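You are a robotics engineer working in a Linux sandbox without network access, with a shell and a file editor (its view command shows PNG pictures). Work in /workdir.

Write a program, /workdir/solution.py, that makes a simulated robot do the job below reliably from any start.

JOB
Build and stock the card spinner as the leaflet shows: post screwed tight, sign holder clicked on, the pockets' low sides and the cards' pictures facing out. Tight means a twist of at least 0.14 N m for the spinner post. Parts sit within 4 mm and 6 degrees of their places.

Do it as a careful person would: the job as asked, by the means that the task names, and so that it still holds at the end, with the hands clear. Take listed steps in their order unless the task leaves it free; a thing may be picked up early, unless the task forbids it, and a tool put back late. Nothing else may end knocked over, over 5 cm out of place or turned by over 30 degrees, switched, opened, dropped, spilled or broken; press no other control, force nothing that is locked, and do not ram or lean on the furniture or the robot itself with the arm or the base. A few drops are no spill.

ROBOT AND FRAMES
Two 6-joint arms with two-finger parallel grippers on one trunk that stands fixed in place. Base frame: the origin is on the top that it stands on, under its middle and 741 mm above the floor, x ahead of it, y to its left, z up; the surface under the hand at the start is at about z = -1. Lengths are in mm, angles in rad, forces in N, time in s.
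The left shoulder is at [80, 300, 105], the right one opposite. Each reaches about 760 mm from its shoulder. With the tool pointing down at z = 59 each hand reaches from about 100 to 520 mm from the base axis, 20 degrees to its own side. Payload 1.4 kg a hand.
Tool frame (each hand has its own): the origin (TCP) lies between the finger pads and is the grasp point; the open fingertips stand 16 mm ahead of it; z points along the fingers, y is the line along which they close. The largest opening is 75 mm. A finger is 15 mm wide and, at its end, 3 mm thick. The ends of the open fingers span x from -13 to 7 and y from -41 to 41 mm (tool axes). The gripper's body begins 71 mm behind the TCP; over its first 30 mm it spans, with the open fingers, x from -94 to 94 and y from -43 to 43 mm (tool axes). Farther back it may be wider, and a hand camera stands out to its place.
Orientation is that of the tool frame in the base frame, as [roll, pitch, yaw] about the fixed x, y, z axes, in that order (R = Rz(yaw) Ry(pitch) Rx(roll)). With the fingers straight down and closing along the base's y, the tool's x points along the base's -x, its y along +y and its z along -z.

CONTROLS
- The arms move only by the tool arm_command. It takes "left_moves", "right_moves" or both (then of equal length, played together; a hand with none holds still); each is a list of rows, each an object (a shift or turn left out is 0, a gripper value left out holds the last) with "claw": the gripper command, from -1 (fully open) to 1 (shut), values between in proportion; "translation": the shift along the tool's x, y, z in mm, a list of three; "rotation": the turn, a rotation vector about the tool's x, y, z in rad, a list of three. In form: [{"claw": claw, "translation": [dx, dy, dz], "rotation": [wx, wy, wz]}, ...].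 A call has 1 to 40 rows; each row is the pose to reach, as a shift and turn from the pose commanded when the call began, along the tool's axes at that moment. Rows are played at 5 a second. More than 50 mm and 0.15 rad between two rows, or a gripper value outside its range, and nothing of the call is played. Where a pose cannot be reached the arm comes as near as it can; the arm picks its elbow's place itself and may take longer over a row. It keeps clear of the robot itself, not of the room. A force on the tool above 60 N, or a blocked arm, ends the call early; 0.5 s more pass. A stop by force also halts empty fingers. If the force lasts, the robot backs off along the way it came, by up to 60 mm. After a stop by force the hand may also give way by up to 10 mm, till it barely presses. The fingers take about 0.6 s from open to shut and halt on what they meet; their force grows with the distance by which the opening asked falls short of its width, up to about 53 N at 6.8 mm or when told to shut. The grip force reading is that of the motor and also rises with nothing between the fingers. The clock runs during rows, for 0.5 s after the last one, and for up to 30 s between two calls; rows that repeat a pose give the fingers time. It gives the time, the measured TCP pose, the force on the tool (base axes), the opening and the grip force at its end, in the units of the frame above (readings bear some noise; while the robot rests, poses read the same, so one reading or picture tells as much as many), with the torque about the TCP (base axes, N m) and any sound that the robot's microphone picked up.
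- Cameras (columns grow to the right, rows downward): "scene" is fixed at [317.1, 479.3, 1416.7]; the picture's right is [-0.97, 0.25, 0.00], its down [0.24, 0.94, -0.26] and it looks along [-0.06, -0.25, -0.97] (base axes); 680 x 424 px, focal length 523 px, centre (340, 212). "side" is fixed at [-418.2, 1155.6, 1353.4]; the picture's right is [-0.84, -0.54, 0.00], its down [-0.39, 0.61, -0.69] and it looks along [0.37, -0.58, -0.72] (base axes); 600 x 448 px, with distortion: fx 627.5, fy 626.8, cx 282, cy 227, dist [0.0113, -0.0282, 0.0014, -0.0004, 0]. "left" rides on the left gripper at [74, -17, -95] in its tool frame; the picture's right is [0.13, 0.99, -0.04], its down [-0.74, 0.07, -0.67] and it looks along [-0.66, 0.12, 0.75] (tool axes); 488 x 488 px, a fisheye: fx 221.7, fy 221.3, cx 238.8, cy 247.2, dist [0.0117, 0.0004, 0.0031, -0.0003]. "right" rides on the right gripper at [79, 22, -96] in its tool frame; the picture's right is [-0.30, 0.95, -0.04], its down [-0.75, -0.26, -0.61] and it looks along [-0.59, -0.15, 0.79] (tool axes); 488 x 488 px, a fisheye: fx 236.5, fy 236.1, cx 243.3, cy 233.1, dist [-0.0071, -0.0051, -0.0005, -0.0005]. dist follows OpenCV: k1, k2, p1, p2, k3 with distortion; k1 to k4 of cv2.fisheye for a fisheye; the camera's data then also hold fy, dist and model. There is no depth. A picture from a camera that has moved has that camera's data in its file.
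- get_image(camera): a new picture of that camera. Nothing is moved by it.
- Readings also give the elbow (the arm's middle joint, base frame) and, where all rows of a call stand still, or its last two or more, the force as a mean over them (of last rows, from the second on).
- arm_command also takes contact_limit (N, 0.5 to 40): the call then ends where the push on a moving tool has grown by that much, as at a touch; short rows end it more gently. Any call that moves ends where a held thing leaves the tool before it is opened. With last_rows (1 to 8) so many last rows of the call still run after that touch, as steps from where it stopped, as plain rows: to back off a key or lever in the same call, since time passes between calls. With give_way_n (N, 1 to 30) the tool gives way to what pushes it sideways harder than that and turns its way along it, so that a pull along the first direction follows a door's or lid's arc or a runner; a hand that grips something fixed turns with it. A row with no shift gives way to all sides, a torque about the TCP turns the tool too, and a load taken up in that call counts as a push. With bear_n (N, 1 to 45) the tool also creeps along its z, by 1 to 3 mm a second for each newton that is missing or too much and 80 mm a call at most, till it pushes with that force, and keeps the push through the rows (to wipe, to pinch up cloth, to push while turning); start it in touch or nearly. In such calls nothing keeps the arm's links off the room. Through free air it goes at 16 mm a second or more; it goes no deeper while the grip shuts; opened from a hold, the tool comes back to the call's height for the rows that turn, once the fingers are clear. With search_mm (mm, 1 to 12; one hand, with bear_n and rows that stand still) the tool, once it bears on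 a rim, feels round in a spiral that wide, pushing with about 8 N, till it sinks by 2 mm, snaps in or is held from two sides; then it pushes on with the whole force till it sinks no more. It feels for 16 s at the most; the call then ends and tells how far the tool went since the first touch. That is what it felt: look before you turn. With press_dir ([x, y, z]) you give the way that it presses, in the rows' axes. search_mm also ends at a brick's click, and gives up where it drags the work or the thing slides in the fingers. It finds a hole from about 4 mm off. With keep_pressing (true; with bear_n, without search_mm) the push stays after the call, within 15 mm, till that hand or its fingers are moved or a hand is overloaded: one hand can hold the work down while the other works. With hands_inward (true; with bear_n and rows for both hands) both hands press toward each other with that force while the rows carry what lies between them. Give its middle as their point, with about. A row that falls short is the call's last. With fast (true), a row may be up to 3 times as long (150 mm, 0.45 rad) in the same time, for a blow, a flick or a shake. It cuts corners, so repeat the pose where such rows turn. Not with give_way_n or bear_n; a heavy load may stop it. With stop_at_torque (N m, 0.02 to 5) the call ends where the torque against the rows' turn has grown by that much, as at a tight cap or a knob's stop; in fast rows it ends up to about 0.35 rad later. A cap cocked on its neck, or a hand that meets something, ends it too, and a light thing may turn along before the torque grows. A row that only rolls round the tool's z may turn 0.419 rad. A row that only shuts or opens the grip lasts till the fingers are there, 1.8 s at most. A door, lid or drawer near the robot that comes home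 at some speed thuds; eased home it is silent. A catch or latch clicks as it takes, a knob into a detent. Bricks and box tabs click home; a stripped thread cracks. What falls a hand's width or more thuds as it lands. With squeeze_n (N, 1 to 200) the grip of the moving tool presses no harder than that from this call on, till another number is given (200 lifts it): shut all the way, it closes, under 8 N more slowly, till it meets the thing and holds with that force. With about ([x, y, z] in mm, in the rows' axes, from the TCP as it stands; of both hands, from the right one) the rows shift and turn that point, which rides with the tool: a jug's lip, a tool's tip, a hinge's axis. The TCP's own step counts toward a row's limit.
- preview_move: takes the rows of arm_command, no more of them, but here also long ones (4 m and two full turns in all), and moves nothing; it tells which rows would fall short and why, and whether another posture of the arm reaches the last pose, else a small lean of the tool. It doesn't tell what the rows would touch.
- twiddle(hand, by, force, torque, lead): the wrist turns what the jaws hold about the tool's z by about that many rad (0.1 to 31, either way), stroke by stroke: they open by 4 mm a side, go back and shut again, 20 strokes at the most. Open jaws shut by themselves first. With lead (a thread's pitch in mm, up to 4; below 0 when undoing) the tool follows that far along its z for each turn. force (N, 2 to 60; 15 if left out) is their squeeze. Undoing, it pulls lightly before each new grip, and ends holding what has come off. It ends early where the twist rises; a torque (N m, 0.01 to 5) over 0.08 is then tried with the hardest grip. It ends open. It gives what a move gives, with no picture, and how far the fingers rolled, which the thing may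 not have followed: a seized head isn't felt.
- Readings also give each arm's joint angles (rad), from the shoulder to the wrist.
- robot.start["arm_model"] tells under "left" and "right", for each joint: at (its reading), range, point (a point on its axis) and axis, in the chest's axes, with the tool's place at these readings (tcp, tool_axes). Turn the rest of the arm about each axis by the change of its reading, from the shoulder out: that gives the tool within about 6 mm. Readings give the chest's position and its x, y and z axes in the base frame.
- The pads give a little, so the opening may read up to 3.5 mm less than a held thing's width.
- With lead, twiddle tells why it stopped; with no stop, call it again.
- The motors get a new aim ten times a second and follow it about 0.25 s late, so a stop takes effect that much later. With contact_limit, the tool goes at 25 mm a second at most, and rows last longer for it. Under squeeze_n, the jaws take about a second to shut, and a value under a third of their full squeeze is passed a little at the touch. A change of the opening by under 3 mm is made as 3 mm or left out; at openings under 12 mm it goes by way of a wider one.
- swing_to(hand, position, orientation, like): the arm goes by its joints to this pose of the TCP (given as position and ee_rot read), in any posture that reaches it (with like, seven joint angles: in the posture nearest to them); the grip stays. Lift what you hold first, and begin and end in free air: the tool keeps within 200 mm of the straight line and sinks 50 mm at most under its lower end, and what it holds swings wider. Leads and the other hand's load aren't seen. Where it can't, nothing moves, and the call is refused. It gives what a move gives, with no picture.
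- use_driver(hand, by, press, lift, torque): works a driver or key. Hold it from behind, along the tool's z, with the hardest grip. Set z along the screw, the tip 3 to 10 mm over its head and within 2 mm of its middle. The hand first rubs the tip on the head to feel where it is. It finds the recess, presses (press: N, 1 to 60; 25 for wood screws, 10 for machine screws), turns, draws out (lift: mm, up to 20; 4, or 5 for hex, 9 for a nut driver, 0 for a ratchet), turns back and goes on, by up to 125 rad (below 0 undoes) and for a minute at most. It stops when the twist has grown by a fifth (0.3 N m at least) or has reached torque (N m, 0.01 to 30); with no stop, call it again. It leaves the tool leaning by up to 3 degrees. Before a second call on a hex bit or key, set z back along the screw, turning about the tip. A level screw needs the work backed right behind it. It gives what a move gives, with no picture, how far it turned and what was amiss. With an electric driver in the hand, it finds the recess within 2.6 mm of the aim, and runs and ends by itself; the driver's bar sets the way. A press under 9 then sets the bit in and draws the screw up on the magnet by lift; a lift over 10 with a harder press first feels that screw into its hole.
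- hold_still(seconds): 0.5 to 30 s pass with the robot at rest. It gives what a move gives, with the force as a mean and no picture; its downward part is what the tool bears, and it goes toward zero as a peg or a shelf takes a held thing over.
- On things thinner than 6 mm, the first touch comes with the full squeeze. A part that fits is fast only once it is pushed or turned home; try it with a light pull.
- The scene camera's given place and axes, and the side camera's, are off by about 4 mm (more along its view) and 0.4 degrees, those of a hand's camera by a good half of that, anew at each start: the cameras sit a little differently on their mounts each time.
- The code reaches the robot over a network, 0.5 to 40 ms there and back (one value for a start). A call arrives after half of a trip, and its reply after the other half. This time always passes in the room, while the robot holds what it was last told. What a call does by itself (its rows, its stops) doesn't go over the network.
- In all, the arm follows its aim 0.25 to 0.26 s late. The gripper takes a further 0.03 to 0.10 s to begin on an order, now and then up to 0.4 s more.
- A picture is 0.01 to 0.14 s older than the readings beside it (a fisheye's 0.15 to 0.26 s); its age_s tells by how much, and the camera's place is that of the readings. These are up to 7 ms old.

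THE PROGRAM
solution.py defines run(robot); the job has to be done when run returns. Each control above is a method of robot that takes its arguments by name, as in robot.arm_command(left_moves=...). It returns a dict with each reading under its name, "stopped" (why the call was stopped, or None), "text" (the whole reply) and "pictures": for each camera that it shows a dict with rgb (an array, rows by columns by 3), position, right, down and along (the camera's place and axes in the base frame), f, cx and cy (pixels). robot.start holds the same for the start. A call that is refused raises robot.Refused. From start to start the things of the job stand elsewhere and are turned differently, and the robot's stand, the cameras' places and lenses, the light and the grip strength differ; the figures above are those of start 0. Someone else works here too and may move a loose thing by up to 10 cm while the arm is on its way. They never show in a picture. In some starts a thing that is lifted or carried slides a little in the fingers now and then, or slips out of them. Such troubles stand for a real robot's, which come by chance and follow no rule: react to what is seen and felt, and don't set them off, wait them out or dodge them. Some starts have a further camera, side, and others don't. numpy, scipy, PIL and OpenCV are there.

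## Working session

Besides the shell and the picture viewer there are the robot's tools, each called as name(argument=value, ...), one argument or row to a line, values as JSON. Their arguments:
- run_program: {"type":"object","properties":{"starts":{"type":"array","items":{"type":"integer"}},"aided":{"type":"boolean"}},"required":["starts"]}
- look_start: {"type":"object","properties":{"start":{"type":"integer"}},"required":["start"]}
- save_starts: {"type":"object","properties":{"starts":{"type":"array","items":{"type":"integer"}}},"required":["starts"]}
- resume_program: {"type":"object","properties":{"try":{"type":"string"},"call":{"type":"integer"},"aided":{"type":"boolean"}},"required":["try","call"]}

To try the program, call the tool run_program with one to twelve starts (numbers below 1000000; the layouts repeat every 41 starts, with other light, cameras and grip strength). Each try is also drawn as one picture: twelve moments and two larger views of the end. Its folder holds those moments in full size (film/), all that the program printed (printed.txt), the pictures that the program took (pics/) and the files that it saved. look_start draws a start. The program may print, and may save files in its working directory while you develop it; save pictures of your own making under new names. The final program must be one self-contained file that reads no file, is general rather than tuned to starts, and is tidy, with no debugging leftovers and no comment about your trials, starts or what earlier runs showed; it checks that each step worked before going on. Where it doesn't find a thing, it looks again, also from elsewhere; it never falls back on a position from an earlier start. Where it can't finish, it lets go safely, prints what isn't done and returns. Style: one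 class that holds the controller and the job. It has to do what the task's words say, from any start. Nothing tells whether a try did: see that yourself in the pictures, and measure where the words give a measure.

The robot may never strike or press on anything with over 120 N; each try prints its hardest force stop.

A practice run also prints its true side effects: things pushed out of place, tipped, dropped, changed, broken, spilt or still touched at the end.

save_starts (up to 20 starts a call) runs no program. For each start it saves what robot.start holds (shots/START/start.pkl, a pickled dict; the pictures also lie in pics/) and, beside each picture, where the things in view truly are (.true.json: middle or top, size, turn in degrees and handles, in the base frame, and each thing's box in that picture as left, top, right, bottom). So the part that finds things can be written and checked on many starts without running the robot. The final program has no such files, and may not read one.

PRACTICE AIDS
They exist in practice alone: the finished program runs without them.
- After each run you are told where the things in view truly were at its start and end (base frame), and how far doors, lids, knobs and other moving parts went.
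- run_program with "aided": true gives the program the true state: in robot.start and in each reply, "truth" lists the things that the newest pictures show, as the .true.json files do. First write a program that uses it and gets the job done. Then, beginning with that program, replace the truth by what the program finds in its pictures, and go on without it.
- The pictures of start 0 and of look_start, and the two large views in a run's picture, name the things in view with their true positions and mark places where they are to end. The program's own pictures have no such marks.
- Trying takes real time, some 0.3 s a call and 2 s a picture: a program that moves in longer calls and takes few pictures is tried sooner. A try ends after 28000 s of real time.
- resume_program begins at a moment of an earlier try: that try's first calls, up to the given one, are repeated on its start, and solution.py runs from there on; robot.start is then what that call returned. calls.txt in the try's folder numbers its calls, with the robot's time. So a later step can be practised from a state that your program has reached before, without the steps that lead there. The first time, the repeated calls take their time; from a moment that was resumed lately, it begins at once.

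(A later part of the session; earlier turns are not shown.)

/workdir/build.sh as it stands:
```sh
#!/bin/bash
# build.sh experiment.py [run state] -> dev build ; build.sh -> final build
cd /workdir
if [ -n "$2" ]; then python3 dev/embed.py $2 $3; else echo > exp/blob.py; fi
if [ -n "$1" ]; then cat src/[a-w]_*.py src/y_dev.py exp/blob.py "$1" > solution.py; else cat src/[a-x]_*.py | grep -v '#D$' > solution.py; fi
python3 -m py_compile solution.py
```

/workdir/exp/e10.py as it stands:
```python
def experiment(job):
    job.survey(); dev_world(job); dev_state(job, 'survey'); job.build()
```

```bash
cd /workdir && cat src/q_job.py src/r_steps.py
```

```text
    # ------------------------------------------------------------------------ handling a part

    def root(self, thing):
        return self.root(thing.on) if thing.on else thing

    def as_one(self, thing):
        """The shape, in a thing's frame, of all that it is joined to, and the other bodies."""
        parts = self.stack(self.root(thing))
        return joined([(part.kind.shape, inverse(thing.pose) @ part.pose) for part in parts]), self.bodies(*parts)

    def refit_stack(self, root, views):
        """Measures where the rack or the spinner stands, and how the turntable is turned, in the
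        view that shows it best. Tells whether it is still there."""
        turning = self.turntable.on is root
        base = self.turntable if turning else root
        shape, bodies = self.as_one(base)
        found = [fit([view], shape, base.pose @ turn(2, angle * DEG), [2, 2, 0.3, 0, 0, 0.01 + 0.04 * turning, 0], bodies)
                 for view in views for angle in (range(-32, 33, 8) if turning else [0])]
        shares = np.array([f.share for f in found]).reshape(len(views), -1).max(1)  #D
        found = max(found, key=lambda each: each.share * max(each.count - 70, 0) ** 0.3
                    * (1 - 0.2 * norm(difference(each.pose, base.pose)[3:])))
        plog('stack', [v.call for v in views], shares, found.share, found.count, 'moved', (difference(found.pose, base.pose) * [1, 1, 1, 57, 57, 57])[[0, 1, 2, 5]].round(1), dev_err(base.kind, found.pose))  #D
        if found.count > 80 and found.share > 0.3:
            self.relocate(root, shift(*difference(found.pose, base.pose)[:3]) @ root.pose)
            self.relocate(base, found.pose)
            return True
        return False

    def refit(self, thing, views):
        """Measures a resting thing afresh, unless it is hidden; tells whether it may still be there."""
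        if self.root(thing) is self.foot:
            return self.refit_stack(self.foot, views)
        flat, leaning = len(thing.kind.yaws) > 1 or lean(thing.pose) > 1, thing.kind.name == "card"
        stand = upright(thing.pose[:3, 3], heading(thing.pose))
        found = self.measure(thing, views, [1.2, 1.2, 0.5, 0, 0.03 * leaning, 0.015 * flat, 0], pivot=stand)
        if found.share > 0.2:
            self.relocate(thing, found.pose)
        return found.share > 0.2 or found.count < 30

    def holds(self, hand, kind):
        """Whether the fingers are as far apart as a kind of part is thick."""
        return max(kind.thickness - 4, 1) < self.arms[hand].gap < kind.thickness + 2.5

    def check_hold(self, hand, kind):
        if not self.holds(hand, kind):
            raise RuntimeError(f"the {kind.name} is not between the fingers")

    def take_hold(self, hand, thing, grip):
        """Grips a thing, after a last look at it."""
        arm, kind = self.arms[hand], thing.kind
        clear = inverse(thing.pose) @ self.way_out(hand, kind, thing.pose, grip, [thing])[1]
        if not self.travel(hand, self.motors(hand, thing.pose @ clear), kind.opening):
            raise RuntimeError(f"there is no way to the {kind.name}")
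        if not self.refit(thing, [self.look(hand)]):
            raise RuntimeError(f"the {kind.name} is no longer where it was")
        self.settle(hand, thing.pose @ clear, PAD * UP, 1.5)
        self.glide(hand, [shift(z=4) @ thing.pose @ grip])
        self.settle(hand, thing.pose @ grip, PAD * UP, 0.8)
        self.move_fingers(hand, 0, kind.squeeze)
        self.check_hold(hand, kind)
        slip = to_vector(inverse(self.tool(hand)) @ thing.pose @ grip)
        arm.held, arm.in_hand = thing, to_pose(slip * [1, 0, 1, 0, 1, 0]) @ inverse(grip)

    def lift(self, hand):
        """Lifts a thing that has just been gripped out of its seat."""
        arm, thing = self.arms[hand], self.arms[hand].held
        thing.on, arm.load = None, thing.kind.weight
        self.glide(hand, [shift(z=thing.kind.rise) @ thing.pose @ inverse(arm.in_hand)], 30)
        self.check_hold(hand, thing.kind)

    def anchor(self, seat, views):
        """Makes views agree on where a seat is, and takes its place as the first of them shows it."""
        root, eye = self.root(seat.on), views[0].pose
        if not self.refit_stack(root, views):
            raise RuntimeError(f"the {root.kind.name} is no longer where it was")
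        mouth, (shape, bodies) = seat.on.pose @ seat.pose @ shift(z=seat.depth), self.as_one(seat.on)
        sway = 0.6 + (mouth[2, 3] - root.pose[2, 3] > 150)
        for view, (spread, within) in itertools.product(views, ((2.0, np.inf), (sway, 65))):
            seen = fit([view], shape, seat.on.pose, [spread] * 3 + [0] * 4, bodies, mouth, within)
            plog('  anchor', view.hand, seen.share, seen.count, difference(seat.on.pose, seen.pose)[:3].round(1))  #D
            view.pose = shift(*difference(seat.on.pose, seen.pose)[:3]) @ view.pose
        back = eye @ inverse(views[0].pose)
        self.relocate(root, back @ root.pose)
        for view in views:
            view.pose = back @ view.pose
        plog('stack own', dev_err(seat.on.kind, seat.on.pose), 'anchor')  #D

    def sight_in(self, hand, seat, hands):
        """Measures the pose of a held thing against its seat, by the cameras of some hands. It may
        have slid and turned in the fingers."""
        arm = self.arms[hand]
        thing, views = arm.held, [self.look(each) for each in hands]
        self.check_hold(hand, thing.kind)
        thing.pose, pads = self.tool(hand) @ arm.in_hand, self.tool(hand) @ shift(z=PAD)
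        self.anchor(seat, views)
        if seat.on.kind.name == "pocket":
            seat.on.pose = self.measure(seat.on, views, [0.5, 0.5, 0, 0, 0, 0.015, 0]).pose
        spread = [1.5, 1.0, 1.5, 0.006, 0.025, 0.006 + 0.03 * (thing is self.turntable), 0]
        found = self.measure(thing, views, spread, pivot=pads)
        slides = [shift(z=-drop) @ pads @ turn(1, angle * DEG) @ inverse(pads) @ thing.pose
                  for drop in range(-5, 21, 5) for angle in range(-16, 17, 8)]
        slid = self.measure(thing, views, spread, slides, pads)
        found = slid if slid.share > found.share * (1 + 2 / np.sqrt(found.count + 1)) else found
        if found.share < 0.2:
            raise RuntimeError(f"the {thing.kind.name} cannot be made out in the fingers")
        thing.pose, arm.in_hand = found.pose, inverse(self.tool(hand)) @ found.pose

    def seen_from(self, goal, hand):
        """Where a held thing is, in the frame of its goal."""
        return (inverse(goal) @ self.tool(hand) @ self.arms[hand].in_hand)[:3, 3]

    def line_up(self, hand, seat, hands):
        """Brings a held thing just over the mouth of its seat."""
        arm = self.arms[hand]
        hover = seat.pose @ shift(arm.held.kind.stand_off, 0, seat.depth + HOVER)
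        for _ in range(3):
            self.sight_in(hand, seat, hands)
            miss = difference(arm.held.pose, seat.on.pose @ hover)
            if norm(miss * [1, 1, 0.3, 30, 30, 30]) < 1.2:
                break
            self.settle(hand, seat.on.pose @ hover @ inverse(arm.in_hand), arm.in_hand[:3, 3], 0.6)

    def enter(self, hand, goal, depth):
        """Lowers a held thing in short steps into the mouth of a seat, which begins a depth over
        the goal. Tells whether it got in, and did not come down on the rim."""
        arm, aim = self.arms[hand], depth + HOVER
        mouth = depth - self.size * (STUD - SPINDLE) * arm.held.kind.on_spindle
        grip, inside = inverse(arm.in_hand), max(mouth - 5, 0.55 * mouth)
        self.glide(hand, [goal @ shift(z=aim + 3) @ grip], 30, squeeze_n=arm.held.kind.squeeze)
        for aim in np.arange(aim, inside - 7, -3):
            self.glide(hand, [goal @ shift(z=aim) @ grip], 20)
            x, y, height = self.seen_from(goal, hand)
            if height - aim > 4.5 or height < inside - 2:
                break
            if aim >= mouth:
                arm.bias = np.clip(arm.bias - 0.5 * goal[:3, :3] @ [x, y, 0], -8, 8)
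                DEV.miss = [round(x, 1), round(y, 1)]  #D
        if height > inside:
            self.play(hand, [arm.aim], press=2 - arm.load)
        plog('PECK', arm.held.kind.name, DEV.miss, self.seen_from(goal, hand).round(1), 'aim', aim, 'mouth', mouth); DEV.miss = []  #D
        return self.seen_from(goal, hand)[2] < inside

    def slide_home(self, hand, goal):
        """Pushes a thing that is in the mouth of its seat down to its goal; tells whether it is well in.
        On the spindle it is held lightly, swayed where it rides on the shoulder, and turned where it binds."""
        arm, kind, binds = self.arms[hand], self.arms[hand].held.kind, 0
        height, press, side = self.seen_from(goal, hand)[2], -arm.load, np.cross(self.tool(hand)[:3, 1], UP)
        well_in = kind.depth - 20 if kind.on_spindle else 5 if arm.held is self.holder else 3
        while press < 9:
            lower = (shift(*side * SWAYS[binds] * (height > well_in)) @ goal @ shift(z=max(height - 7, -2))
                     @ turn(2, 12 * DEG * np.sin(2 * binds)))
            self.glide(hand, [lower @ inverse(arm.in_hand)], 20, press=press,
                       squeeze_n=11 if kind.on_spindle else kind.squeeze)
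            before, height = height, self.seen_from(goal, hand)[2]
            if height < 2.5 and press > 2:
                break
            if kind.on_spindle and before - height < 3.5 and height > 4 and binds < len(SWAYS) - 1:
                binds += 1
                plog('ROCK', height, self.seen_from(goal, hand))  #D
            elif before - height < 2 or height < 2.5:
                press += 2.5
        plog('HOME', self.seen_from(goal, hand).round(1), press)  #D
        return height < well_in

    def insert(self, hand, seat):
        """Carries a held thing to its seat and puts it in, with the other hand watching."""
        arm, thing = self.arms[hand], self.arms[hand].held
        above = seat.on.pose @ seat.pose @ shift(thing.kind.stand_off, 0, self.headroom(seat))
        if not self.travel(hand, self.motors(hand, above @ inverse(arm.in_hand))):
            raise RuntimeError(f"there is no way for the {thing.kind.name}")
        self.check_hold(hand, thing.kind)
        thing.pose = self.tool(hand) @ arm.in_hand
        if not seat.depth:
            self.settle(hand, shift(z=-6) @ above @ inverse(arm.in_hand), arm.in_hand[:3, 3], 1.5)
            self.slide_home(hand, seat.on.pose @ seat.pose)
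            return
        half = min(thing.kind.shape.corners[:, 1].max(), 44) * (thing.kind.name in ("pocket", "card"))
        mouth = apply(seat.on.pose @ seat.pose, [(8, y, seat.depth + 2) for y in (-half, 0, half)])
        avoid = [(self.tool(hand) @ arm.mount)[:3, 3]]
        avoid += [apply(above, (0, y, 80)) for y in (-250, 250) if half]    # a flat thing shows little edge on
        watching = self.aim_camera(OTHER[hand], mouth, 180, self.bodies(), avoid, 0.4)
        for places in SEARCH - [thing.kind.stand_off / 5, 0]:
            self.line_up(hand, seat, (hand, OTHER[hand])[:1 + watching])
            for x, y in places:
                goal = seat.on.pose @ seat.pose @ shift(x, y)
                if self.enter(hand, goal, seat.depth) and self.slide_home(hand, goal):
                    return
                self.check_hold(hand, thing.kind)
            self.glide(hand, [above @ inverse(arm.in_hand)])
        raise RuntimeError(f"the {thing.kind.name} does not go in")

    def let_go(self, hand):
        """Opens the fingers and draws them clear of the thing that they held."""
        arm = self.arms[hand]
        thing, arm.held, arm.load = arm.held, None, 0.0
        self.play(hand, [arm.aim])
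        self.play(hand, [(arm.aim + 2 * arm.joints) / 3])    # so that the hand does not spring when it opens
        pose = self.tool(hand) @ arm.in_hand
        self.move_fingers(hand, thing.kind.opening)
        self.glide(hand, [self.way_out(hand, thing.kind, pose, inverse(arm.in_hand), [thing, thing.on])[1]])

    def is_seated(self, hand, thing, seat):
        """Whether a thing that was let go is all the way down in its seat. If it stands higher or
        askew, its pose is set right; if it is not there at all, that is an error."""
        views = [self.look(each) for each in (hand, OTHER[hand])]
        if seat.depth:
            self.anchor(seat, views)
        spread, leans = [1.5, 1.5, 2, 0.02, 0.02, 0.02, 0], (0, 3, 6) if thing.kind.name == "card" else [0]
        found = self.measure(thing, views, spread, [thing.pose @ turn(1, angle * DEG) for angle in leans])
        others = [self.measure(thing, views, spread, [thing.pose @ shift(z=height) @ turn(1, angle * DEG)
                                                      for height in np.arange(5, seat.depth + 6, 5) for angle in leans])]
        if thing.kind.name in ("pocket", "card"):
            askew = [thing.pose @ shift(z=seat.depth / 2) @ turn(0, along * DEG) @ turn(1, across * DEG)
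                     for along in (-17, -9, 0, 9, 17) for across in (-16, -8, 0, 8, 16)]
            others.append(self.measure(thing, views, [2, 2, 3, 0.05, 0.05, 0.02, 0], askew))
        for other in others:
            found = other if other.share > 1.15 * found.share and other.count > 0.7 * found.count else found
        miss = to_vector(inverse(thing.pose) @ found.pose)
        plog('DONE', thing.kind.name, found.share, found.count, others[-1].share, (to_vector(inverse(thing.pose) @ found.pose) * [1, 1, 1, 57, 57, 57]).round(1), dev_err(thing.kind, thing.pose), self.heard)  #D
        if found.share < 0.2:
            thing.on = None
            raise RuntimeError(f"the {thing.kind.name} is not in its seat")
        seated = miss[2] <= 4 and abs(miss[3]) < 5 * DEG and abs(miss[4]) < (5 + max(leans)) * DEG
        thing.pose = thing.pose if seated else found.pose
        return seated

    # ------------------------------------------------------------------------ the job's steps

    def arc(self, hand, grip):
        """The longest clockwise run of grips, around the post's axis, that a hand can go through."""
        grips = [turn(2, angle * DEG) @ grip for angle in range(0, -360, -6)]
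        axis = shift(*self.post.pose[:3, 3])
        free = [self.strain(hand, axis @ each, self.post.kind.opening, [self.post]) < 4 for each in grips]
        runs = itertools.groupby(zip(free * 2, grips * 2), key=lambda pair: pair[0])
        run = max(([each for _, each in pairs] for reached, pairs in runs if reached), key=len, default=[])
        return run[max(0, len(run) // 2 - 15):][:31]

    def screw_on(self, hand):
        """Turns the held post on its stud, stroke by stroke, till the twist shows that it is tight.
        Where the foot turns along before that, the hand presses it down harder. Tells whether it got tight."""
        arm, post, press, strokes, heights = self.arms[hand], self.post, 4.0, [], []
        seated, arc = post.pose[2, 3], self.arc(hand, shift(z=THREAD / 2) @ inverse(arm.in_hand))
        first = int(np.argmin([norm(difference(grip, self.tool(hand))[3:]) for grip in arc]))
        for _ in range(450 // len(arc)):
            tools = [shift(*post.pose[:3, 3]) @ grip for grip in arc]
            aims = [self.motors(hand, shift(*arm.bias) @ tool) for tool in tools]
            friction = np.median(strokes[1:], 0) if strokes[1:] else np.full(len(arc), np.inf)
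            twists, firm = np.zeros(len(arc)), 0
            for end in range(first // 3 * 3 + 3, len(arc), 3):
                self.play(hand, aims[max(first, end - 2):end + 1], press=press)
                twists[end] = self.reply[hand + "_torque"][2]
                firm = firm + (twists[end] - friction[end]) // TIGHT if twists[end] - friction[end] > TIGHT else 0
                if firm >= 2:
                    break
            strokes.append(twists)
            plog('TWIST', press, twists[3::3])  #D
            self.play(hand, [arm.aim], press=0)
            self.move_fingers(hand, post.kind.opening)
            before, views = self.turntable.pose, [self.look(each) for each in HANDS]
            self.refit_stack(self.foot, views)
            heights.append(self.measure(post, views, [0.5, 0.5, 3, 0, 0, 0, 0]).pose[2, 3] - seated)
            plog('STANDING', heights[-1], heights[0] - heights[-1], tr('post'), tr('foot'))  #D
            if firm >= 2 and heights[-1] < max(heights[0], 0.8 * THREAD) - 0.4 * THREAD:
                return True
            if norm(difference(self.turntable.pose, before)[3:]) > 0.15:
                press = min(press + 6, 16)
            self.play(hand, aims[end::-1], press=0)
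            self.settle(hand, shift(*post.pose[:3, 3]) @ arc[0], PAD * UP, 1.6)
            self.move_fingers(hand, 0)
            first = 0
        return False

    def click_on(self, hand):
        """Presses the held holder down, harder and harder, as far as the wrist can in this posture.
        Tells whether it was heard to snap on."""
        arm = self.arms[hand]
        for press in np.arange(6, min(52, MOST_GIVE / abs(give(hand, arm.aim)).max()), 3):
            if self.heard & CLICKS or not self.play(hand, [arm.aim], press=press):
                break
        plog('PRESS', press, self.seen_from(self.holder.pose, hand), self.heard)  #D
        self.play(hand, [arm.aim], press=0)
        return bool(self.heard & CLICKS)

    def make_fast(self, hand):
        """Screws or clicks a held part on, if it has to be; tells whether it is fast."""
        thing = self.arms[hand].held
        if thing is self.post and thing.on is self.foot:
            return self.screw_on(hand)
        return thing.on is not self.post or self.click_on(hand)

    def spin(self, angle):
        """Turns the turntable toward an angle, by a pocket or a card on it."""
        hand, part, grip, steps = self.plan_spin(angle)
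        plog('SPIN', hand, part.kind.name, angle / DEG, steps[-1] / DEG)  #D
        self.take_hold(hand, part, grip)
        grip = inverse(self.turntable.pose) @ self.tool(hand)
        tools = [self.turntable.pose @ turn(2, step) @ grip for step in steps[-1] * eased(1.5 * len(steps))]
        self.play(hand, [self.motors(hand, shift(*self.arms[hand].bias) @ tool) for tool in tools], press=1.5)
        self.relocate(self.turntable, self.turntable.pose @ turn(2, steps[-1]))
        self.let_go(hand)
        self.refit_stack(self.foot, [self.look(hand)])

    def swivel(self, hand, seat):
        """Turns the lightly held sign in the fingers, by pushing its stem against the side of the holder."""
        arm, goal = self.arms[hand], seat.on.pose @ seat.pose
        grips = [swivelled(inverse(arm.in_hand), angle) for angle in np.linspace(0, seat.swivel, 4)]
        tool = goal @ grips[-1]
        tips = [(tool @ inverse(grip))[:3, 3] for grip in grips]
        ahead = unit((tips[0] - tips[-1]) * [1, 1, 0])
        touch = apply(goal, (seat.depth - 11) * UP) - 16 * self.size * ahead
        tools = [shift(*touch - tip) @ tool for tip in tips]
        if not self.travel(hand, self.motors(hand, shift(*-14 * ahead) @ tools[0])):
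            raise RuntimeError("there is no way for the sign")
        self.settle(hand, shift(*-10 * ahead) @ tools[0], PAD * UP, 1.0)
        self.glide(hand, tools, 15, squeeze_n=5)
        arm.in_hand = inverse(grips[-1])
        self.glide(hand, [shift(*-6 * ahead) @ tools[-1], shift(*26 * UP - 6 * ahead) @ tools[-1]], 30,
                   squeeze_n=self.sign.kind.squeeze)

    def carry_out(self, move):
        """Takes a part to a seat, makes it fast, and checks that it sits there."""
        hand, thing, seat, fast = move.hand, move.thing, move.seat, False
        plog('MOVE', thing.kind.name, hand, move.cost, 'to', seat.on.kind.name, 'pitch', round(np.arctan2(-move.grip[2, 0], -move.grip[2, 2]) / DEG), apply(move.grip, PAD * UP).round(), 'swivel', round(seat.swivel / DEG), 'call', DEV.calls, 't', self.reply['time_s'])  #D
        if not self.arms[hand].held:
            self.take_hold(hand, thing, move.grip)
            self.lift(hand)
        if seat.swivel:
            self.swivel(hand, seat)
        self.heard.clear()
        self.insert(hand, seat)
        for attempt in range(3):
            if attempt:
                self.park_both()
                hand, grip = self.plan_regrip(thing, hand)
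                self.take_hold(hand, thing, grip)
                self.slide_home(hand, seat.on.pose @ seat.pose)
            thing.pose, thing.on = seat.on.pose @ seat.pose, seat.on
            if thing is self.post and seat.on is self.foot:
                thing.pose = thing.pose @ shift(z=-self.size * THREAD)
            fast = fast or self.make_fast(hand)
            self.let_go(hand)
            if self.is_seated(hand, thing, seat) and fast:
                thing.home = self.root(thing) is self.foot
                break
            if thing.kind.name in ("pocket", "card", "sign"):    # a loose fit is not forced, but put in anew
                thing.on = None
                raise RuntimeError(f"the {thing.kind.name} does not sit right")
        if not seat.depth:
            thing.on = None
        if seat.on.kind.name == "pocket":
            thing.kind = self.kinds["stocked card"]

    def recover(self, thing):
        """After a mishap, takes the arms clear and finds the spinner and a part afresh."""
        for hand, arm in self.arms.items():
            if arm.held and arm.held.on:
                self.let_go(hand)
            elif not (arm.held and self.holds(hand, arm.held.kind)):
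                arm.held, arm.load = None, 0.0
                self.move_fingers(hand, min(arm.gap + 14, OPEN))
        self.park_both()
        self.find_again(self.foot)
        if self.root(thing) is not self.foot and not any(arm.held for arm in self.arms.values()):
            self.find_again(self.root(thing))

    def mount(self, parts):
        """Puts all the parts of one kind on the spinner."""
        mishaps = 0
        while waiting := [part for part in parts if self.root(part) is not self.foot]:
            move = self.next_move(waiting)
            if move.cost == np.inf:
                raise RuntimeError(f"no hand can take the {waiting[0].kind.name} to its place")
            try:
                if move.spin:
                    self.spin(move.spin)
                else:
                    self.carry_out(move)
            except RuntimeError as mishap:
                plog('MISHAP', mishap, 'call', DEV.calls); dev_state(self, 'mishap%d' % DEV.calls)  #D
                mishaps += 1
                if mishaps > MISHAPS:
                    raise
                print(f"Looking again: {mishap}.")
                self.recover(move.thing)
            self.park_both()
            DEV.n += 1; dev_state(self, '%s%d' % (parts[0].kind.name.split()[-1], len(waiting)) + 's' * bool(move.spin))  #D

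    def park_both(self):
        for hand in HANDS * 2:
            if not self.arms[hand].held:
                self.park(hand)

    def steps(self):
        """The leaflet's steps, each with its parts."""
        return {"the bearing on the foot": [self.bearing], "the turntable on the bearing": [self.turntable],
                "the post screwed tight": [self.post], "the pockets in their slots": self.pockets,
                "the cards in the pockets": self.cards, "the holder clicked on": [self.holder],
                "the sign in its holder": [self.sign]}

    def give_up(self):
        """Sets down what a hand still holds, and takes the arms clear."""
        for hand, arm in self.arms.items():
            if arm.held and not arm.held.on and self.holds(hand, arm.held.kind):
                move = self.plan_held(hand, [])
                with contextlib.suppress(RuntimeError):
                    if move.cost < np.inf:
                        self.insert(hand, move.seat)
                pose = self.tool(hand) @ arm.in_hand
                with contextlib.suppress(RuntimeError):
                    self.slide_home(hand, shift(z=self.floor - pose[2, 3]) @ pose)    # till it rests on something
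            if arm.held:
                self.let_go(hand)
        self.park_both()

    def build(self):
        """Goes through the steps, and tells what is not done at the end."""
        try:
            self.park_both()
            for parts in self.steps().values():
                self.mount(parts)
                if not all(part.home for part in parts):
                    raise RuntimeError("a part does not go home")
        except (RuntimeError, self.robot.Refused) as trouble:
            plog(traceback.format_exc()); dev_state(self, 'fail')  #D
            print(f"Stopping: {trouble}.")
            with contextlib.suppress(RuntimeError, self.robot.Refused):
                self.give_up()
        undone = [step for step, parts in self.steps().items() if not all(part.home for part in parts)]
        print(f"Not done: {', '.join(undone)}." if undone else "The spinner is built and stocked.")
```

resume_program(
  try="041_start235",
  call=1107,
  aided=true,
)

```text
start 235: the program ran to its end; ended at 2071 s after 61 calls; force stops 0; side effects: none; picture: runs/042_start235/film.png
truly, at the start (base frame, mm): thrust bearing middle [234.0, 338.0, 5.0], turned -121.0 degrees; spinner turntable middle [416.0, 474.0, 18.0], turned -156.0 degrees; oval sign middle [376.0, 329.0, 30.0], turned -114.0 degrees; card pocket middle [220.0, -39.0, 32.0], turned 87.0 degrees; sleeved greeting middle [212.0, -143.0, 63.0], turned -93.0 degrees; card pocket middle [263.0, -41.0, 32.0], turned 87.0 degrees; sleeved greeting middle [255.0, -145.0, 63.0], turned -93.0 degrees; card pocket middle [306.0, -43.0, 32.0], turned 87.0 degrees; sleeved greeting middle [298.0, -147.0, 63.0], turned -93.0 degrees; card pocket middle [349.0, -45.0, 32.0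], turned 87.0 degrees; sleeved greeting middle [341.0, -149.0, 63.0], turned -93.0 degrees; card pocket middle [392.0, -47.0, 32.0], turned 87.0 degrees; sleeved greeting middle [384.0, -152.0, 63.0], turned -93.0 degrees; spinner post middle [348.0, 342.0, 55.0], turned -139.0 degrees; sign holder middle [289.0, 319.0, 14.0], turned -20.0 degrees; spinner foot middle [353.0, 177.0, 32.0], turned -46.0 degrees
truly, at the end (base frame, mm): thrust bearing middle [339.0, 165.0, 16.0], turned 106.0 degrees; spinner turntable middle [339.0, 165.0, 38.0], turned -117.0 degrees; oval sign middle [339.0, 165.0, 202.0], turned -75.0 degrees; card pocket middle [351.0, 237.0, 59.0], turned 171.0 degrees; sleeved greeting middle [350.0, 237.0, 94.0], turned 171.0 degrees; card pocket middle [411.0, 176.0, 59.0], turned 99.0 degrees; sleeved greeting middle [411.0, 177.0, 94.0], turned 99.0 degrees; card pocket middle [274.0, 198.0, 59.0], turned -117.0 degrees; sleeved greeting middle [372.0, 101.0, 94.0], turned 27.0 degrees; card pocket middle [372.0, 100.0, 59.0], turned 27.0 degrees; sleeved greeting middle [288.0, 113.0, 94.0], turned -46.0 degrees; card pocket middle [288.0, 113.0, 59.0], turned -45.0 degrees; sleeved greeting middle [273.0, 200.0, 94.0], turned -117.0 degrees; spinner post middle [339.0, 165.0, 114.0], turned 0.0 degrees; sign holder middle [339.0, 165.0, 174.0], turned 25.0 degrees; tea towel middle [235.0, -442.0, 13.0], its own corners [[229.0, -570.0, -7.0], [288.0, -434.0, -6.0], [214.0, -349.0, -7.0], [136.0, -505.0, -7.0]], 22% lying open
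The spinner is built and stocked.
```

```bash
cd /workdir && dev/tt 042_start235 "MOVE|PECK|HOME|DONE|MISHAP|fit oval|fit sign" 200 | head -40; ls runs/042_start235 runs/042_start235/film
```

```text
MOVE sign left 2.39 to holder pitch -16 0. 0. 43. swivel 32 call 1107 t 1970.6
PECK sign -0.3 0.1 -0.1 -0.3 7. aim 8.35 mouth 14.35
HOME -0.3 0.2 -2.1 2.42
DONE sign 0.59 153 0.59 0.2 -0.3 -0.5 -0.3 -0.4 0.2 err -2.2 0.6 -0.1 yaw -0 tilt 0.0/0 set
runs/042_start235:
calls.txt
film
film.png
log.pkl
pics
printed.txt
solution.py
state_sign1.pkl
trace.txt

runs/042_start235/film:
00_0s.png
01_48s.png
02_102s.png
03_170s.png
04_315s.png
05_493s.png
06_675s.png
07_947s.png
08_1180s.png
09_1467s.png
10_1720s.png
11_2071s.png
```

View /workdir/runs/042_start235/film.png

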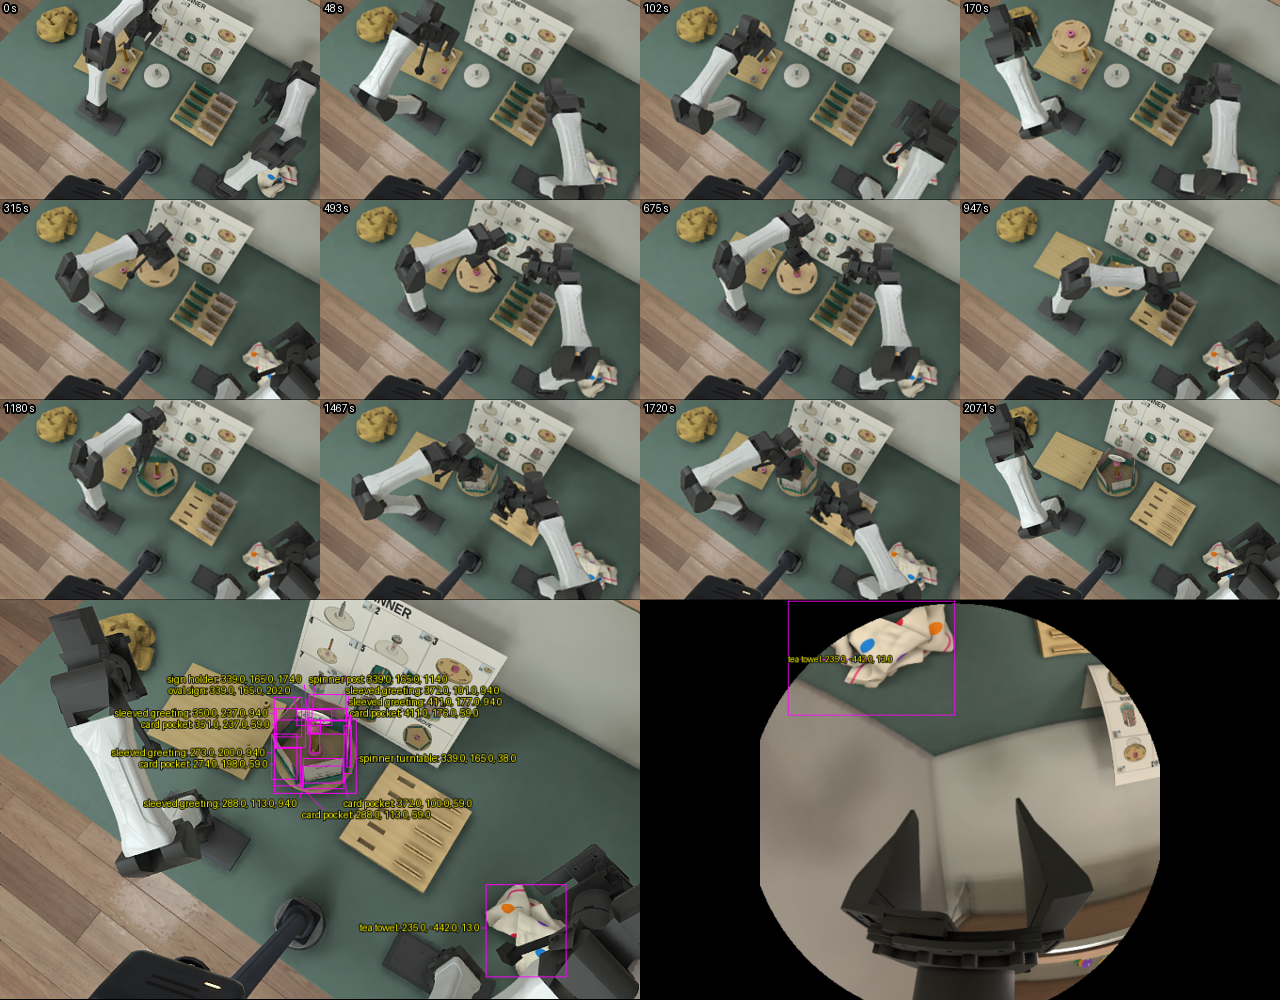

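```bash
cd /workdir && cut -c1-170 runs/042_start235/trace.txt | head -60; cat dev/t24.py | head -60
```

```text
MOVE sign left 2.39 to holder pitch -16 [ 0.  0. 43.] swivel 32 call 1107 t 1970.6
route left 1 [ 0.31  0.41 -0.03  1.35 -0.18 -0.86]
  1108 l follow<travel 11 [375.5 333.3  90.8] lag [1.4 2.1 2.4] F [2 0 1] Tz -0.01 gap 17.3 0.1 t 1973.8
fit 0 sign [1110] share [0.39] 99 d [-0.8  0.4  0.1 -0.  -0.  -0.5] err [-3.1  0.2 -0.3] yaw -1 tilt 0.0/0
   settle [-1.4 -1.1 -1.3] [0.9 0.7 1.5] bias [-1.4 -1.1 -1.3]
  1113 l glide<take_hold 6 [373.4 330.   56.3] lag [ 1.2 -0.8  2.8] F [0 1 0] Tz 0.02 gap 17.3 0.0 t 1979.2
   settle [ 0.3  1.3 -0.1] [-0.1  1.  -0.1] [-0.1  0.9 -0.8] [-0.7 -0.   0. ] bias [-1.1  1.6 -2. ]
  1118 l move_fingers<take_hold 4 [374.3 331.2  49.9] lag [ 1.7 -1.3  1.2] F [0 1 0] Tz 0.01 gap 3.2 30.5 t 1986.3
  1119 l glide<lift 7 [374.4 331.2  70.2] lag [ 1.7 -1.8 -2.8] F [ 0 -1  0] Tz -0.01 gap 3.2 31.1 t 1988.3
route left 3 [ 0.3  -0.16  0.37  1.37 -0.81 -1.55]
  1120 l follow<travel 21 [324.  220.3 215.2] lag [ 2.6 -1.5 -1.4] F [1 0 1] Tz 0.0 gap 3.2 30.1 t 1993.5
   settle [-3.   0.8  1.5] [ 1.   1.7 -0.5] [ 1.8 -0.4 -1.2] [ 1.1 -0.6 -0. ] [ 0.2 -0.9 -0.2] bias [-0.3  1.3  0.3]
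  1126 l glide<swivel 21 [330.5 190.2 222. ] lag [-0.2  2.  -1.5] F [0 2 0] Tz -0.03 gap 3.8 7.2 t 2004.8
  1127 l glide<swivel 9 [330.3 191.9 246. ] lag [ 1.8 -1.  -3.3] F [ 0  0 -1] Tz 0.0 gap 3.2 27.2 t 2007.2
route left 1 [ 0.08 -0.2   0.29  1.25 -0.8  -1.87]
  1128 l follow<travel 2 [337.8 171.2 245.8] lag [ 3.  -1.5 -0.3] F [1 0 0] Tz -0.03 gap 3.2 27.8 t 2008.1
route right 1 [ 0.82  0.09 -0.19  0.59  0.27  0.03]
  1129 r follow<travel 16 [338.7  66.8 297.9] lag [-0.3 -2.9 -0.9] F [ 0  0 -1] Tz 0.01 gap 75.1 0.1 t 2012.3
stack [1131, 1133] [0.75 0.64] 0.75 237 moved [ 0.7 -0.  -0.1  0. ] err [-2.2  1.2  0.1] yaw -0 tilt 0.0/0
  anchor left 0.75 237 [-0.1  0.1  0.8]
  anchor left 0.7 15 [-0.1  0.3 -0.1]
  anchor right 0.63 333 [1.  2.3 0.8]
  anchor right 0.64 94 [0.5 0.5 0.3]
stack own err [-2.   0.8 -1.5] tilt 0.0/0 anchor
fit 1 sign [1131, 1133] share [0.44] 123 d [-0.7  0.4  1.5  0.   2.2  0.2] err [-1.8  0.2 -1.8] yaw -0 tilt 2.1/6
fit 2 sign [1131, 1133] share [0.36 0.37 0.35 0.39 0.21 0.33 0.37 0.44 0.52 0.38 0.3  0.31 0.45 0.53 0.36 0.24 0.3  0.31 0.34 0.31 0.2  0.23 0.25 0.24 0.23 0.21 0.2  0.18
   settle [-2.6  1.3 -0.3] [2.  1.2 1.8] [ 1.   0.6 -1.2] [-0.   0.5 -1.7] [-0.7  0.4  0.9] [-0.7 -1.   0.2] bias [-1.5  2.5 -0.3]
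stack [1142, 1144] [0.77 0.67] 0.77 400 moved [ 0.2  0.2 -0.   0. ] err [-1.8  1.  -0.6] yaw -0 tilt 0.0/0
  anchor left 0.77 399 [-0.   0.   0.3]
  anchor left 0.53 27 [ 0.   0.6 -0.1]
  anchor right 0.64 333 [1.3 2.1 0.2]
  anchor right 0.62 94 [0.4 0.4 0.3]
stack own err [-1.9  0.4 -1.7] tilt 0.0/0 anchor
fit 3 sign [1142, 1144] share [0.5] 119 d [-0.  -0.1  0.1  0.1 -0.3  0. ] err [-2.1  0.3 -2.7] yaw -0 tilt 0.4/1
fit 4 sign [1142, 1144] share [0.37 0.36 0.39 0.3  0.31 0.36 0.34 0.5  0.36 0.3  0.3  0.37 0.51 0.37 0.33 0.24 0.29 0.32 0.35 0.31 0.27 0.26 0.21 0.23 0.23 0.3  0.31 0.25
   settle [ 0.2 -1.9 -0.4] [-0.3  0.2  0.2] bias [-1.3  0.6 -0.8]
stack [1148, 1150] [0.77 0.67] 0.77 390 moved [ 0.   0.5  0.  -0. ] err [-1.9  0.9 -0.8] yaw -0 tilt 0.0/0
  anchor left 0.77 390 [-0.  -0.  -0.2]
  anchor left 0.59 26 [-0.2  0.7 -0.1]
  anchor right 0.64 333 [1.3 2.  0. ]
  anchor right 0.61 94 [0.5 0.5 0.3]
stack own err [-1.6  0.2 -1.4] tilt 0.0/0 anchor
fit 5 sign [1148, 1150] share [0.53] 120 d [ 0.4  0.   0.4  0.  -0.1  0.1] err [-2.4 -0.4 -1.9] yaw -0 tilt 0.3/1
fit 6 sign [1148, 1150] share [0.32 0.34 0.42 0.34 0.31 0.36 0.37 0.53 0.37 0.31 0.29 0.35 0.37 0.38 0.32 0.25 0.31 0.32 0.24 0.26 0.27 0.26 0.19 0.25 0.23 0.2  0.26 0.21
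  1151 l glide<enter 2 [336. 169. 243.] lag [ 1.3 -1.1 -2. ] F [-1  0  0] Tz -0.03 gap 3.2 27.8 t 2044.7
  1152 l glide<enter 2 [336.4 169.2 241.8] lag [ 1.6 -0.9 -0.2] F [0 0 0] Tz 0.0 gap 3.2 27.9 t 2045.6
  1153 l glide<enter 2 [335.9 170.  238. ] lag [ 1.2 -0.5 -0.9] F [ 2 -1  0] Tz 0.01 gap 3.2 28.2 t 2046.5
  1154 l glide<enter 2 [336.2 170.  234. ] lag [ 1.  -0.7 -1.9] F [ 1 -1  0] Tz 0.03 gap 3.2 27.8 t 2047.5
  1155 l glide<enter 2 [336.3 170.  232.5] lag [ 0.6 -1.7 -0.4] F [1 1 0] Tz 0.02 gap 3.2 27.5 t 2048.4
  1156 l glide<enter 2 [336.4 169.8 229.4] lag [ 1.  -1.3 -0.5] F [0 0 0] Tz 0.02 gap 3.2 28.2 t 2049.3
PECK sign [np.float64(-0.3), np.float64(0.1)] [-0.1 -0.3  7. ] aim 8.35 mouth 14.35
  1157 l glide<slide_home 5 [335.9 169.8 220.8] lag [ 0.5 -1.2 -0.8] F [1 0 1] Tz 0.02 gap 3.2 27.6 t 2050.8
  1158 l glide<slide_home 2 [335.9 170.1 220.3] lag [ 0.7 -0.6  0.7] F [2 0 4] Tz 0.0 gap 3.2 27.9 t 2051.7
HOME [-0.3  0.2 -2.1] 2.42
  1159 l let_go<carry_out 1 [335.9 170.  221. ] lag [ 0.7 -0.4  1.4] F [2 0 2] Tz 0.03 gap 3.2 27.6 t 2052.6
  1160 l let_go<carry_out 1 [336.4 170.1 220.6] lag [ 0.1 -1.3  0.1] F [-1  0  0] Tz -0.05 gap 3.2 27.7 t 2053.3
  1161 l move_fingers<let_go 4 [335.8 169.7 220.7] lag [ 0.1 -0.4  0.1] F [-1  0  0] Tz -0.03 gap 17.3 0.0 t 2054.8
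  1162 l glide<let_go 6 [336.7 169.4 255.1] lag [ 0.9 -2.4 -0.7] F [ 0  0 -1] Tz -0.03 gap 17.3 0.0 t 2056.5
stack [1164, 1166] [0.73 0.58] 0.73 377 moved [-0.5  0.5  0.   0. ] err [-2.1  0.7 -0.5] yaw -0 tilt 0.0/0
  anchor left 0.73 377 [-0.  -0.1 -0.4]
from world import *
for s in [int(x) for x in sys.argv[2:]]:
    job=fullworld(s)
    if not job: print(s,"no");continue
    R=np.random.default_rng(int(sys.argv[1])+s)
    for h in HANDS: job.arms[h].error=arm_error(h,np.r_[R.normal(size=6)*[.3,.3,.4,3,1.5,1.5]*DEG,np.zeros(9)])
    for t in job.pockets+job.cards: t.pose=t.pose@turn(2,np.pi*(R.random()<.3))
    out='%2d %d%d '%(s,job.arms['left'].aim[0]*10,-job.arms['right'].aim[0]*10);t=time.time()
    try:
      for L in([job.bearing],[job.turntable],[job.post],job.pockets,job.cards,[job.holder],[job.sign]):
        for k in range(25):
            W=[x for x in L if not any(x is y for y in job.stack(job.foot))]
            if not W: break
            m=job.next_move(W)
            if m.cost==np.inf: raise RuntimeError('STUCK')
            if m.spin:
                h,part,g,steps=job.plan_spin(m.spin);job.relocate(job.turntable,job.turntable.pose@turn(2,steps[-1]));out+='(%s%d%s)'%('c'*(part.kind.name=='card'),round(steps[-1]/DEG),'' if abs(steps[-1]-m.spin)<.01 else '/%d'%round(m.spin/DEG));continue
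            m.thing.pose=m.seat.on.pose@m.seat.pose;m.thing.on=m.seat.on
            if m.seat.on.kind.name=='pocket': m.thing.kind=job.kinds['stocked card']
            out+='%s%.0f%s'%(m.hand[0],m.cost,'>'+m.seat.on.kind.name if m.seat.on.kind.name in('rack','board') else '')
        out+='|'
    except RuntimeError as e: out+=str(e)
    print(out,int(time.time()-t),flush=True)
```

```bash
cd /workdir && cat src/p_hand.py
```

```text
    # ------------------------------------------------------------------------ planning a move

    def strain(self, hand, tool, gap, touching):
        """How near a tool pose brings an arm to the end of its reach, or to other things, and how
        much lower it takes one finger than the other."""
        joints = self.motors(hand, tool)
        room = joint_room(joints)
        clearance = self.clearance(hand, joints, gap, touching=touching) if room > 0.03 else -1
        if clearance < 0:
            return np.inf
        stretch = norm(chain(hand, joints)[0][3] - ARM_ROOT[hand])
        return (3 * max(0, 1 - clearance / 16) ** 2 + max(0, 2.5 - clearance) + max(0, 1 - room / 0.2) ** 2
                + max(0, stretch - 400) / 100 + 0.3 * joints[4] ** 2 + 30 * max(0, abs(tool[2, 1]) - 0.1))

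    def way_out(self, hand, kind, pose, grip, touching=()):
        """The strain and the pose at which the open fingers are clear of a thing: above it, drawn
        back from it, or beside it."""
        tool = pose @ grip
        height = apply(pose, kind.shape.corners)[:, 2].max() - apply(tool, PAD * UP)[2] + 22
        width = 18 - apply(inverse(grip), kind.shape.corners)[:, 0].min()
        ways = [(0.0, height * UP), (0.0, tool[:3, 2] * height / tool[2, 2]),
                (1.0, -width * unit(tool[:3, 0] * [1, 1, 0]) / abs(tool[2, 2]))]
        best = np.inf, shift(z=height) @ tool
        for detour, way in ways:
            if detour < best[0]:
                clear = shift(*way) @ tool
                best = min(best, (detour + self.strain(hand, clear, kind.opening, touching), clear), key=FIRST)
        return best

    def awkwardness(self, hand, kind, pose, grip, rise, touching):
        """The greatest strain in gripping a thing at a pose, lifting it there and leaving it."""
        worst = 0
        for height in (rise, 0):
            worst = max(worst, self.strain(hand, shift(z=height) @ pose @ grip, kind.opening, touching))
            if worst == np.inf:
                return worst
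        return max(worst, self.way_out(hand, kind, pose, grip, touching)[0])

    def stack(self, thing):
        """A thing and all that sits on it."""
        return [thing] + [each for other in self.things if other.on is thing for each in self.stack(other)]

    def seats(self, kind):
        """The free seats for a kind of part on the spinner."""
        parts = self.stack(self.foot)
        taken = [part.pose[:3, 3] for part in parts if part.kind.name.endswith(kind.name)]
        return [SimpleNamespace(on=host, pose=pose, depth=kind.depth, swivel=0.0)
                for host in parts if host.kind.name == kind.host for pose in kind.seats
                if all(norm((host.pose @ pose)[:3, 3] - place) > 20 for place in taken)]

    def headroom(self, seat):
        """How high over its seat a thing is clear of it."""
        return seat.depth + HOVER + 6 + self.size * (HIGH_WALL - LOW_WALL) * (seat.on.kind.name == "pocket")

    def way_to_take(self, thing, hand, grip):
        """The cost of picking a thing up with a hand and grip, and its turn that the grip is for."""
        kind, pad = thing.kind, apply(grip, PAD * UP)
        shallow = kind.name == "pocket" and pad[2] > self.size * HIGH_WALL - 6
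        strain, angle = min((self.awkwardness(hand, kind, thing.pose @ turn(2, angle), grip, kind.rise, [thing]), angle)
                            for angle in kind.alike)
        return strain + 2.5 * (1 + grip[2, 2]) + (pad[1] / 30) ** 2 + 1.5 * shallow, angle

    def way_to_place(self, thing, hand, grip, seats):
        """The cost and the seat, of some, to which a hand takes a thing most easily in a grip."""
        return min(((self.awkwardness(hand, thing.kind, seat.on.pose @ seat.pose, swivelled(grip, seat.swivel),
                                      self.headroom(seat), [thing, seat.on])
                     + (1.2 + abs(seat.swivel)) * (seat.swivel != 0), seat) for seat in seats),
                   key=FIRST, default=(np.inf, None))

    def plan(self, things, seats, spins=(0.0,)):
        """The least awkward way to take one of some things to one of some seats, after one of
        some turns of the turntable."""
        best, unspun = SimpleNamespace(cost=np.inf), self.turntable.pose
        self.relocate(self.turntable, shift(z=-1000 * (len(spins) > 1)) @ unspun)    # as if spun out of the way
        ways = [(self.way_to_take(thing, hand, grip)[0], thing, hand, grip)
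                for thing in things for grip in thing.kind.grips for hand in HANDS]
        for spin in sorted(spins, key=abs):
            self.relocate(self.turntable, unspun @ turn(2, spin))
            toil, placings = (0.8 + 0.2 * abs(spin)) * (spin != 0), {}
            for least, thing, hand, grip in sorted(ways, key=FIRST):
                if least + toil >= best.cost:
                    break
                if (hand, id(grip)) not in placings:
                    placings[hand, id(grip)] = self.way_to_place(thing, hand, grip, seats)
                placing, seat = placings[hand, id(grip)]
                if least + toil + placing < best.cost:
                    taking, angle = self.way_to_take(thing, hand, grip)
                    if taking + toil + placing < best.cost:
                        seat = SimpleNamespace(**{**vars(seat), "pose": seat.pose @ turn(2, -angle)})
                        best = SimpleNamespace(cost=taking + toil + placing, thing=thing, hand=hand, spin=spin,
                                               seat=seat, grip=turn(2, angle) @ grip)
        self.relocate(self.turntable, unspun)
        return best

    def resting_places(self, thing):
        """Free seats away from the spinner, where a part can be left and gripped anew."""
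        kind = thing.kind
        if kind.name in ("pocket", "card"):
            row = CARD_ROW * (kind.name == "card")
            places = [(self.rack, (x, row, RACK), TAB, (0, np.pi)) for x in RACK_PLACES]
        else:
            yaws = np.arange(0, 180, 30) * DEG if kind.name == "sign" else np.arange(0, 360, 90) * DEG
            places = [(self.board, place, 0, yaws) for place in rim(60, 0, 4)[:, :3]]
            places += [(self.rack, (x, 42, RACK), 0, yaws) for x in RACK_PLACES[::2]]
        seats = [SimpleNamespace(on=on, pose=upright(self.size * np.array(place), yaw), depth=self.size * depth,
                                 swivel=0.0)
                 for on, place, depth, yaws in places for yaw in yaws]
        return [seat for seat in seats
                if all(distance_to(shape, apply(inverse(pose) @ seat.on.pose @ seat.pose, kind.shape.corners)).min() > 12
                       for shape, pose in self.bodies(thing, seat.on))]

    def plan_relay(self, thing, seats, spins):
        """The least awkward way to set a thing down so that it can be taken on to one of some seats."""
        options, pose = [(np.inf, None)], thing.pose
        for place in self.resting_places(thing):
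            first = self.plan([thing], [place])
            if first.cost < min(options, key=FIRST)[0]:
                thing.pose = place.on.pose @ place.pose
                options.append((first.cost + self.plan([thing], seats, spins).cost, first))
                thing.pose = pose
        return min(options, key=FIRST)

    def plan_room(self, thing):
        """A way to set the holder or the sign aside, if the stocked spinner would keep the hands from it."""
        pose, places = thing.pose, []
        below = self.holder.kind.seats[0] if thing is self.sign else np.eye(4)
        seats = [SimpleNamespace(on=self.post, pose=below @ each, depth=thing.kind.depth) for each in thing.kind.seats]
        self.add("stock", self.turntable.pose)
        cost = min(self.way_to_take(thing, hand, grip)[0] for grip in thing.kind.grips for hand in HANDS)
        if cost > (6 if thing is self.sign else 2.6):
            for place in self.resting_places(thing):
                thing.pose = place.on.pose @ place.pose
                places += [place] if self.plan([thing], seats).cost < 3 else []
        thing.pose = pose
        self.things.pop()
        return self.plan([thing], places)

    def plan_spin(self, angle):
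        """The hand, the pocket or card and the grip that take the turntable farthest toward an
        angle, and the steps of that turn."""
        unspun, steps = self.turntable.pose, []
        options = [(0.0, hand, part, grip) for part in self.stack(self.turntable)[1:] if len(self.stack(part)) == 1
                   for grip in part.kind.grips if abs(apply(grip, PAD * UP)[1]) < 1 for hand in HANDS]
        for step in np.linspace(0, angle, int(abs(angle) / 0.11) + 2):
            self.relocate(self.turntable, unspun @ turn(2, step))
            going = [(max(cost, self.awkwardness(hand, part.kind, part.pose, grip, 0, [part]) + 1 + grip[2, 2]),
                      hand, part, grip) for cost, hand, part, grip in options]
            going = [option for option in going if option[0] < 3]
            if not going:
                break
            options, steps = going, steps + [step]
        self.relocate(self.turntable, unspun)
        if len(steps) < 2:
            raise RuntimeError("no hand can turn the turntable")
        return *min(options, key=lambda option: option[0] + (option[2].kind.name != "pocket"))[1:], steps

    def plan_regrip(self, thing, last):
        """The hand and the grip, as upright as may be, for pushing a thing farther into its seat;
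        failing others, those that held it last."""
        ways = [(99.0, last, inverse(self.arms[last].in_hand))]
        for hand, grip in itertools.product(HANDS, thing.kind.grips):
            cost, angle = self.way_to_take(thing, hand, grip)
            ways.append((cost + 6 * norm(grip[:2, 2]), hand, turn(2, angle) @ grip))
        return min(ways, key=FIRST)[1:]

    def plan_held(self, hand, seats):
        """The way for a thing that is already in a hand: to one of some seats, or else to a resting place."""
        thing, grip = self.arms[hand].held, inverse(self.arms[hand].in_hand)
        cost, seat = self.way_to_place(thing, hand, grip, seats)
        if cost == np.inf:
            cost, seat = self.way_to_place(thing, hand, grip, self.resting_places(thing))
        return SimpleNamespace(cost=cost, thing=thing, hand=hand, spin=0.0, seat=seat, grip=grip)

    def next_move(self, waiting):
        """The plan for the next of some parts of one kind: to its seat, or to a better place."""
        kind, bare = waiting[0].kind, len(self.stack(self.turntable)) == 1
        seats = self.seats(kind)
        for hand, arm in self.arms.items():
            if arm.held:
                return self.plan_held(hand, seats if arm.held.kind is kind else [])
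        for thing in (self.holder, self.sign) if bare and kind.name == "pocket" else ():
            if (move := self.plan_room(thing)).cost < np.inf:
                return move
        waiting = [thing for thing in waiting if not thing.on] or waiting    # what is astray comes first
        spins = np.arange(-168, 181, 12) * DEG if waiting[0].on and not bare and kind.name != "sign" else [0.0]
        move = self.plan(waiting, seats, spins)
        if kind.name == "sign" and move.cost > 2:
            move = self.plan(waiting, [SimpleNamespace(**{**vars(seat), "swivel": angle * DEG})
                                       for seat in seats[::2] for angle in range(-48, 49, 16)] + seats[1::2])
        if move.cost > (9 if kind.name == "sign" else 5):    # the sign barely stands by itself
            cost, relay = min((self.plan_relay(thing, seats, spins) for thing in waiting), key=FIRST)
            move = relay if cost + 1 < move.cost else move
        return move
```

```bash
cd /workdir && ./build.sh exp/e10.py && cd dev && export OMP_NUM_THREADS=1 OPENBLAS_NUM_THREADS=1 && (timeout 560 python3 t24.py 7 2 11 16 20 22 26 36 > /tmp/a.txt 2>&1 &  timeout 560 python3 t24.py 7 28 30 31 40 5 27 > /tmp/b.txt 2>&1; wait); cat /tmp/a.txt /tmp/b.txt | cut -c1-200
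```

```text
 2 93 l0|l0|l1|l0l0l1(84)l1l2|l2l2r3r3(-108)l3|l1|l2| 31
11 93 l1|l0|l0|l0l1l1(-48)l1(144)l1|l2l3l4r3(-96)l3|l1|l3| 39
Traceback (most recent call last):
  File "/workdir/dev/t24.py", line 14, in <module>
    m=job.next_move(W)
  File "/tmp/all_31573.py", line 1530, in next_move
    if (move := self.plan_room(thing)).cost < np.inf:
                ~~~~~~~~~~~~~~^^^^^^^
  File "/tmp/all_31573.py", line 1481, in plan_room
    places += [place] if self.plan([thing], seats).cost < 3 else []
                         ~~~~~~~~~^^^^^^^^^^^^^^^^
  File "/tmp/all_31573.py", line 1432, in plan
    placings[hand, id(grip)] = self.way_to_place(thing, hand, grip, seats)
                               ~~~~~~~~~~~~~~~~~^^^^^^^^^^^^^^^^^^^^^^^^^^
  File "/tmp/all_31573.py", line 1413, in way_to_place
    return min(((self.awkwardness(hand, thing.kind, seat.on.pose @ seat.pose, swivelled(grip, seat.swivel),
  File "/tmp/all_31573.py", line 1413, in <genexpr>
    return min(((self.awkwardness(hand, thing.kind, seat.on.pose @ seat.pose, swivelled(grip, seat.swivel),
                                                                                              ^^^^^^^^^^^
AttributeError: 'types.SimpleNamespace' object has no attribute 'swivel'
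28 99 r0|l1|r1|r0r0r1r2(149/180)r1|r2r2(72)r2r2(-126/-132)r3|r1|l6| 40
30 93 l0|l0|l0|l0l1l1(24)l1(-84)l1|l2l2l3r3(-96)l2|l0|l3| 34
31 90 l1|l0|l0|l0l0l0l1(120)l0|l1l2l1(84)l1(113/132)(24)l1|l0|l3| 36
40 90 l1|l0|l0|l0l0l0l1(-48)l2|l1l1(-48)l0l1(84)l0|l0|l2| 27
 5 99 r1|l1|r1|r0r0r1r1(-125/-156)(-36)r0|r2r3(36)r2r3r2>rack(96)r2|r1|l2| 52
27 99 l0|l0|l1|l1r2r2r2(96)r2|r3l2l3r3>rackr2(-84)l5|l1|l1| 68
```

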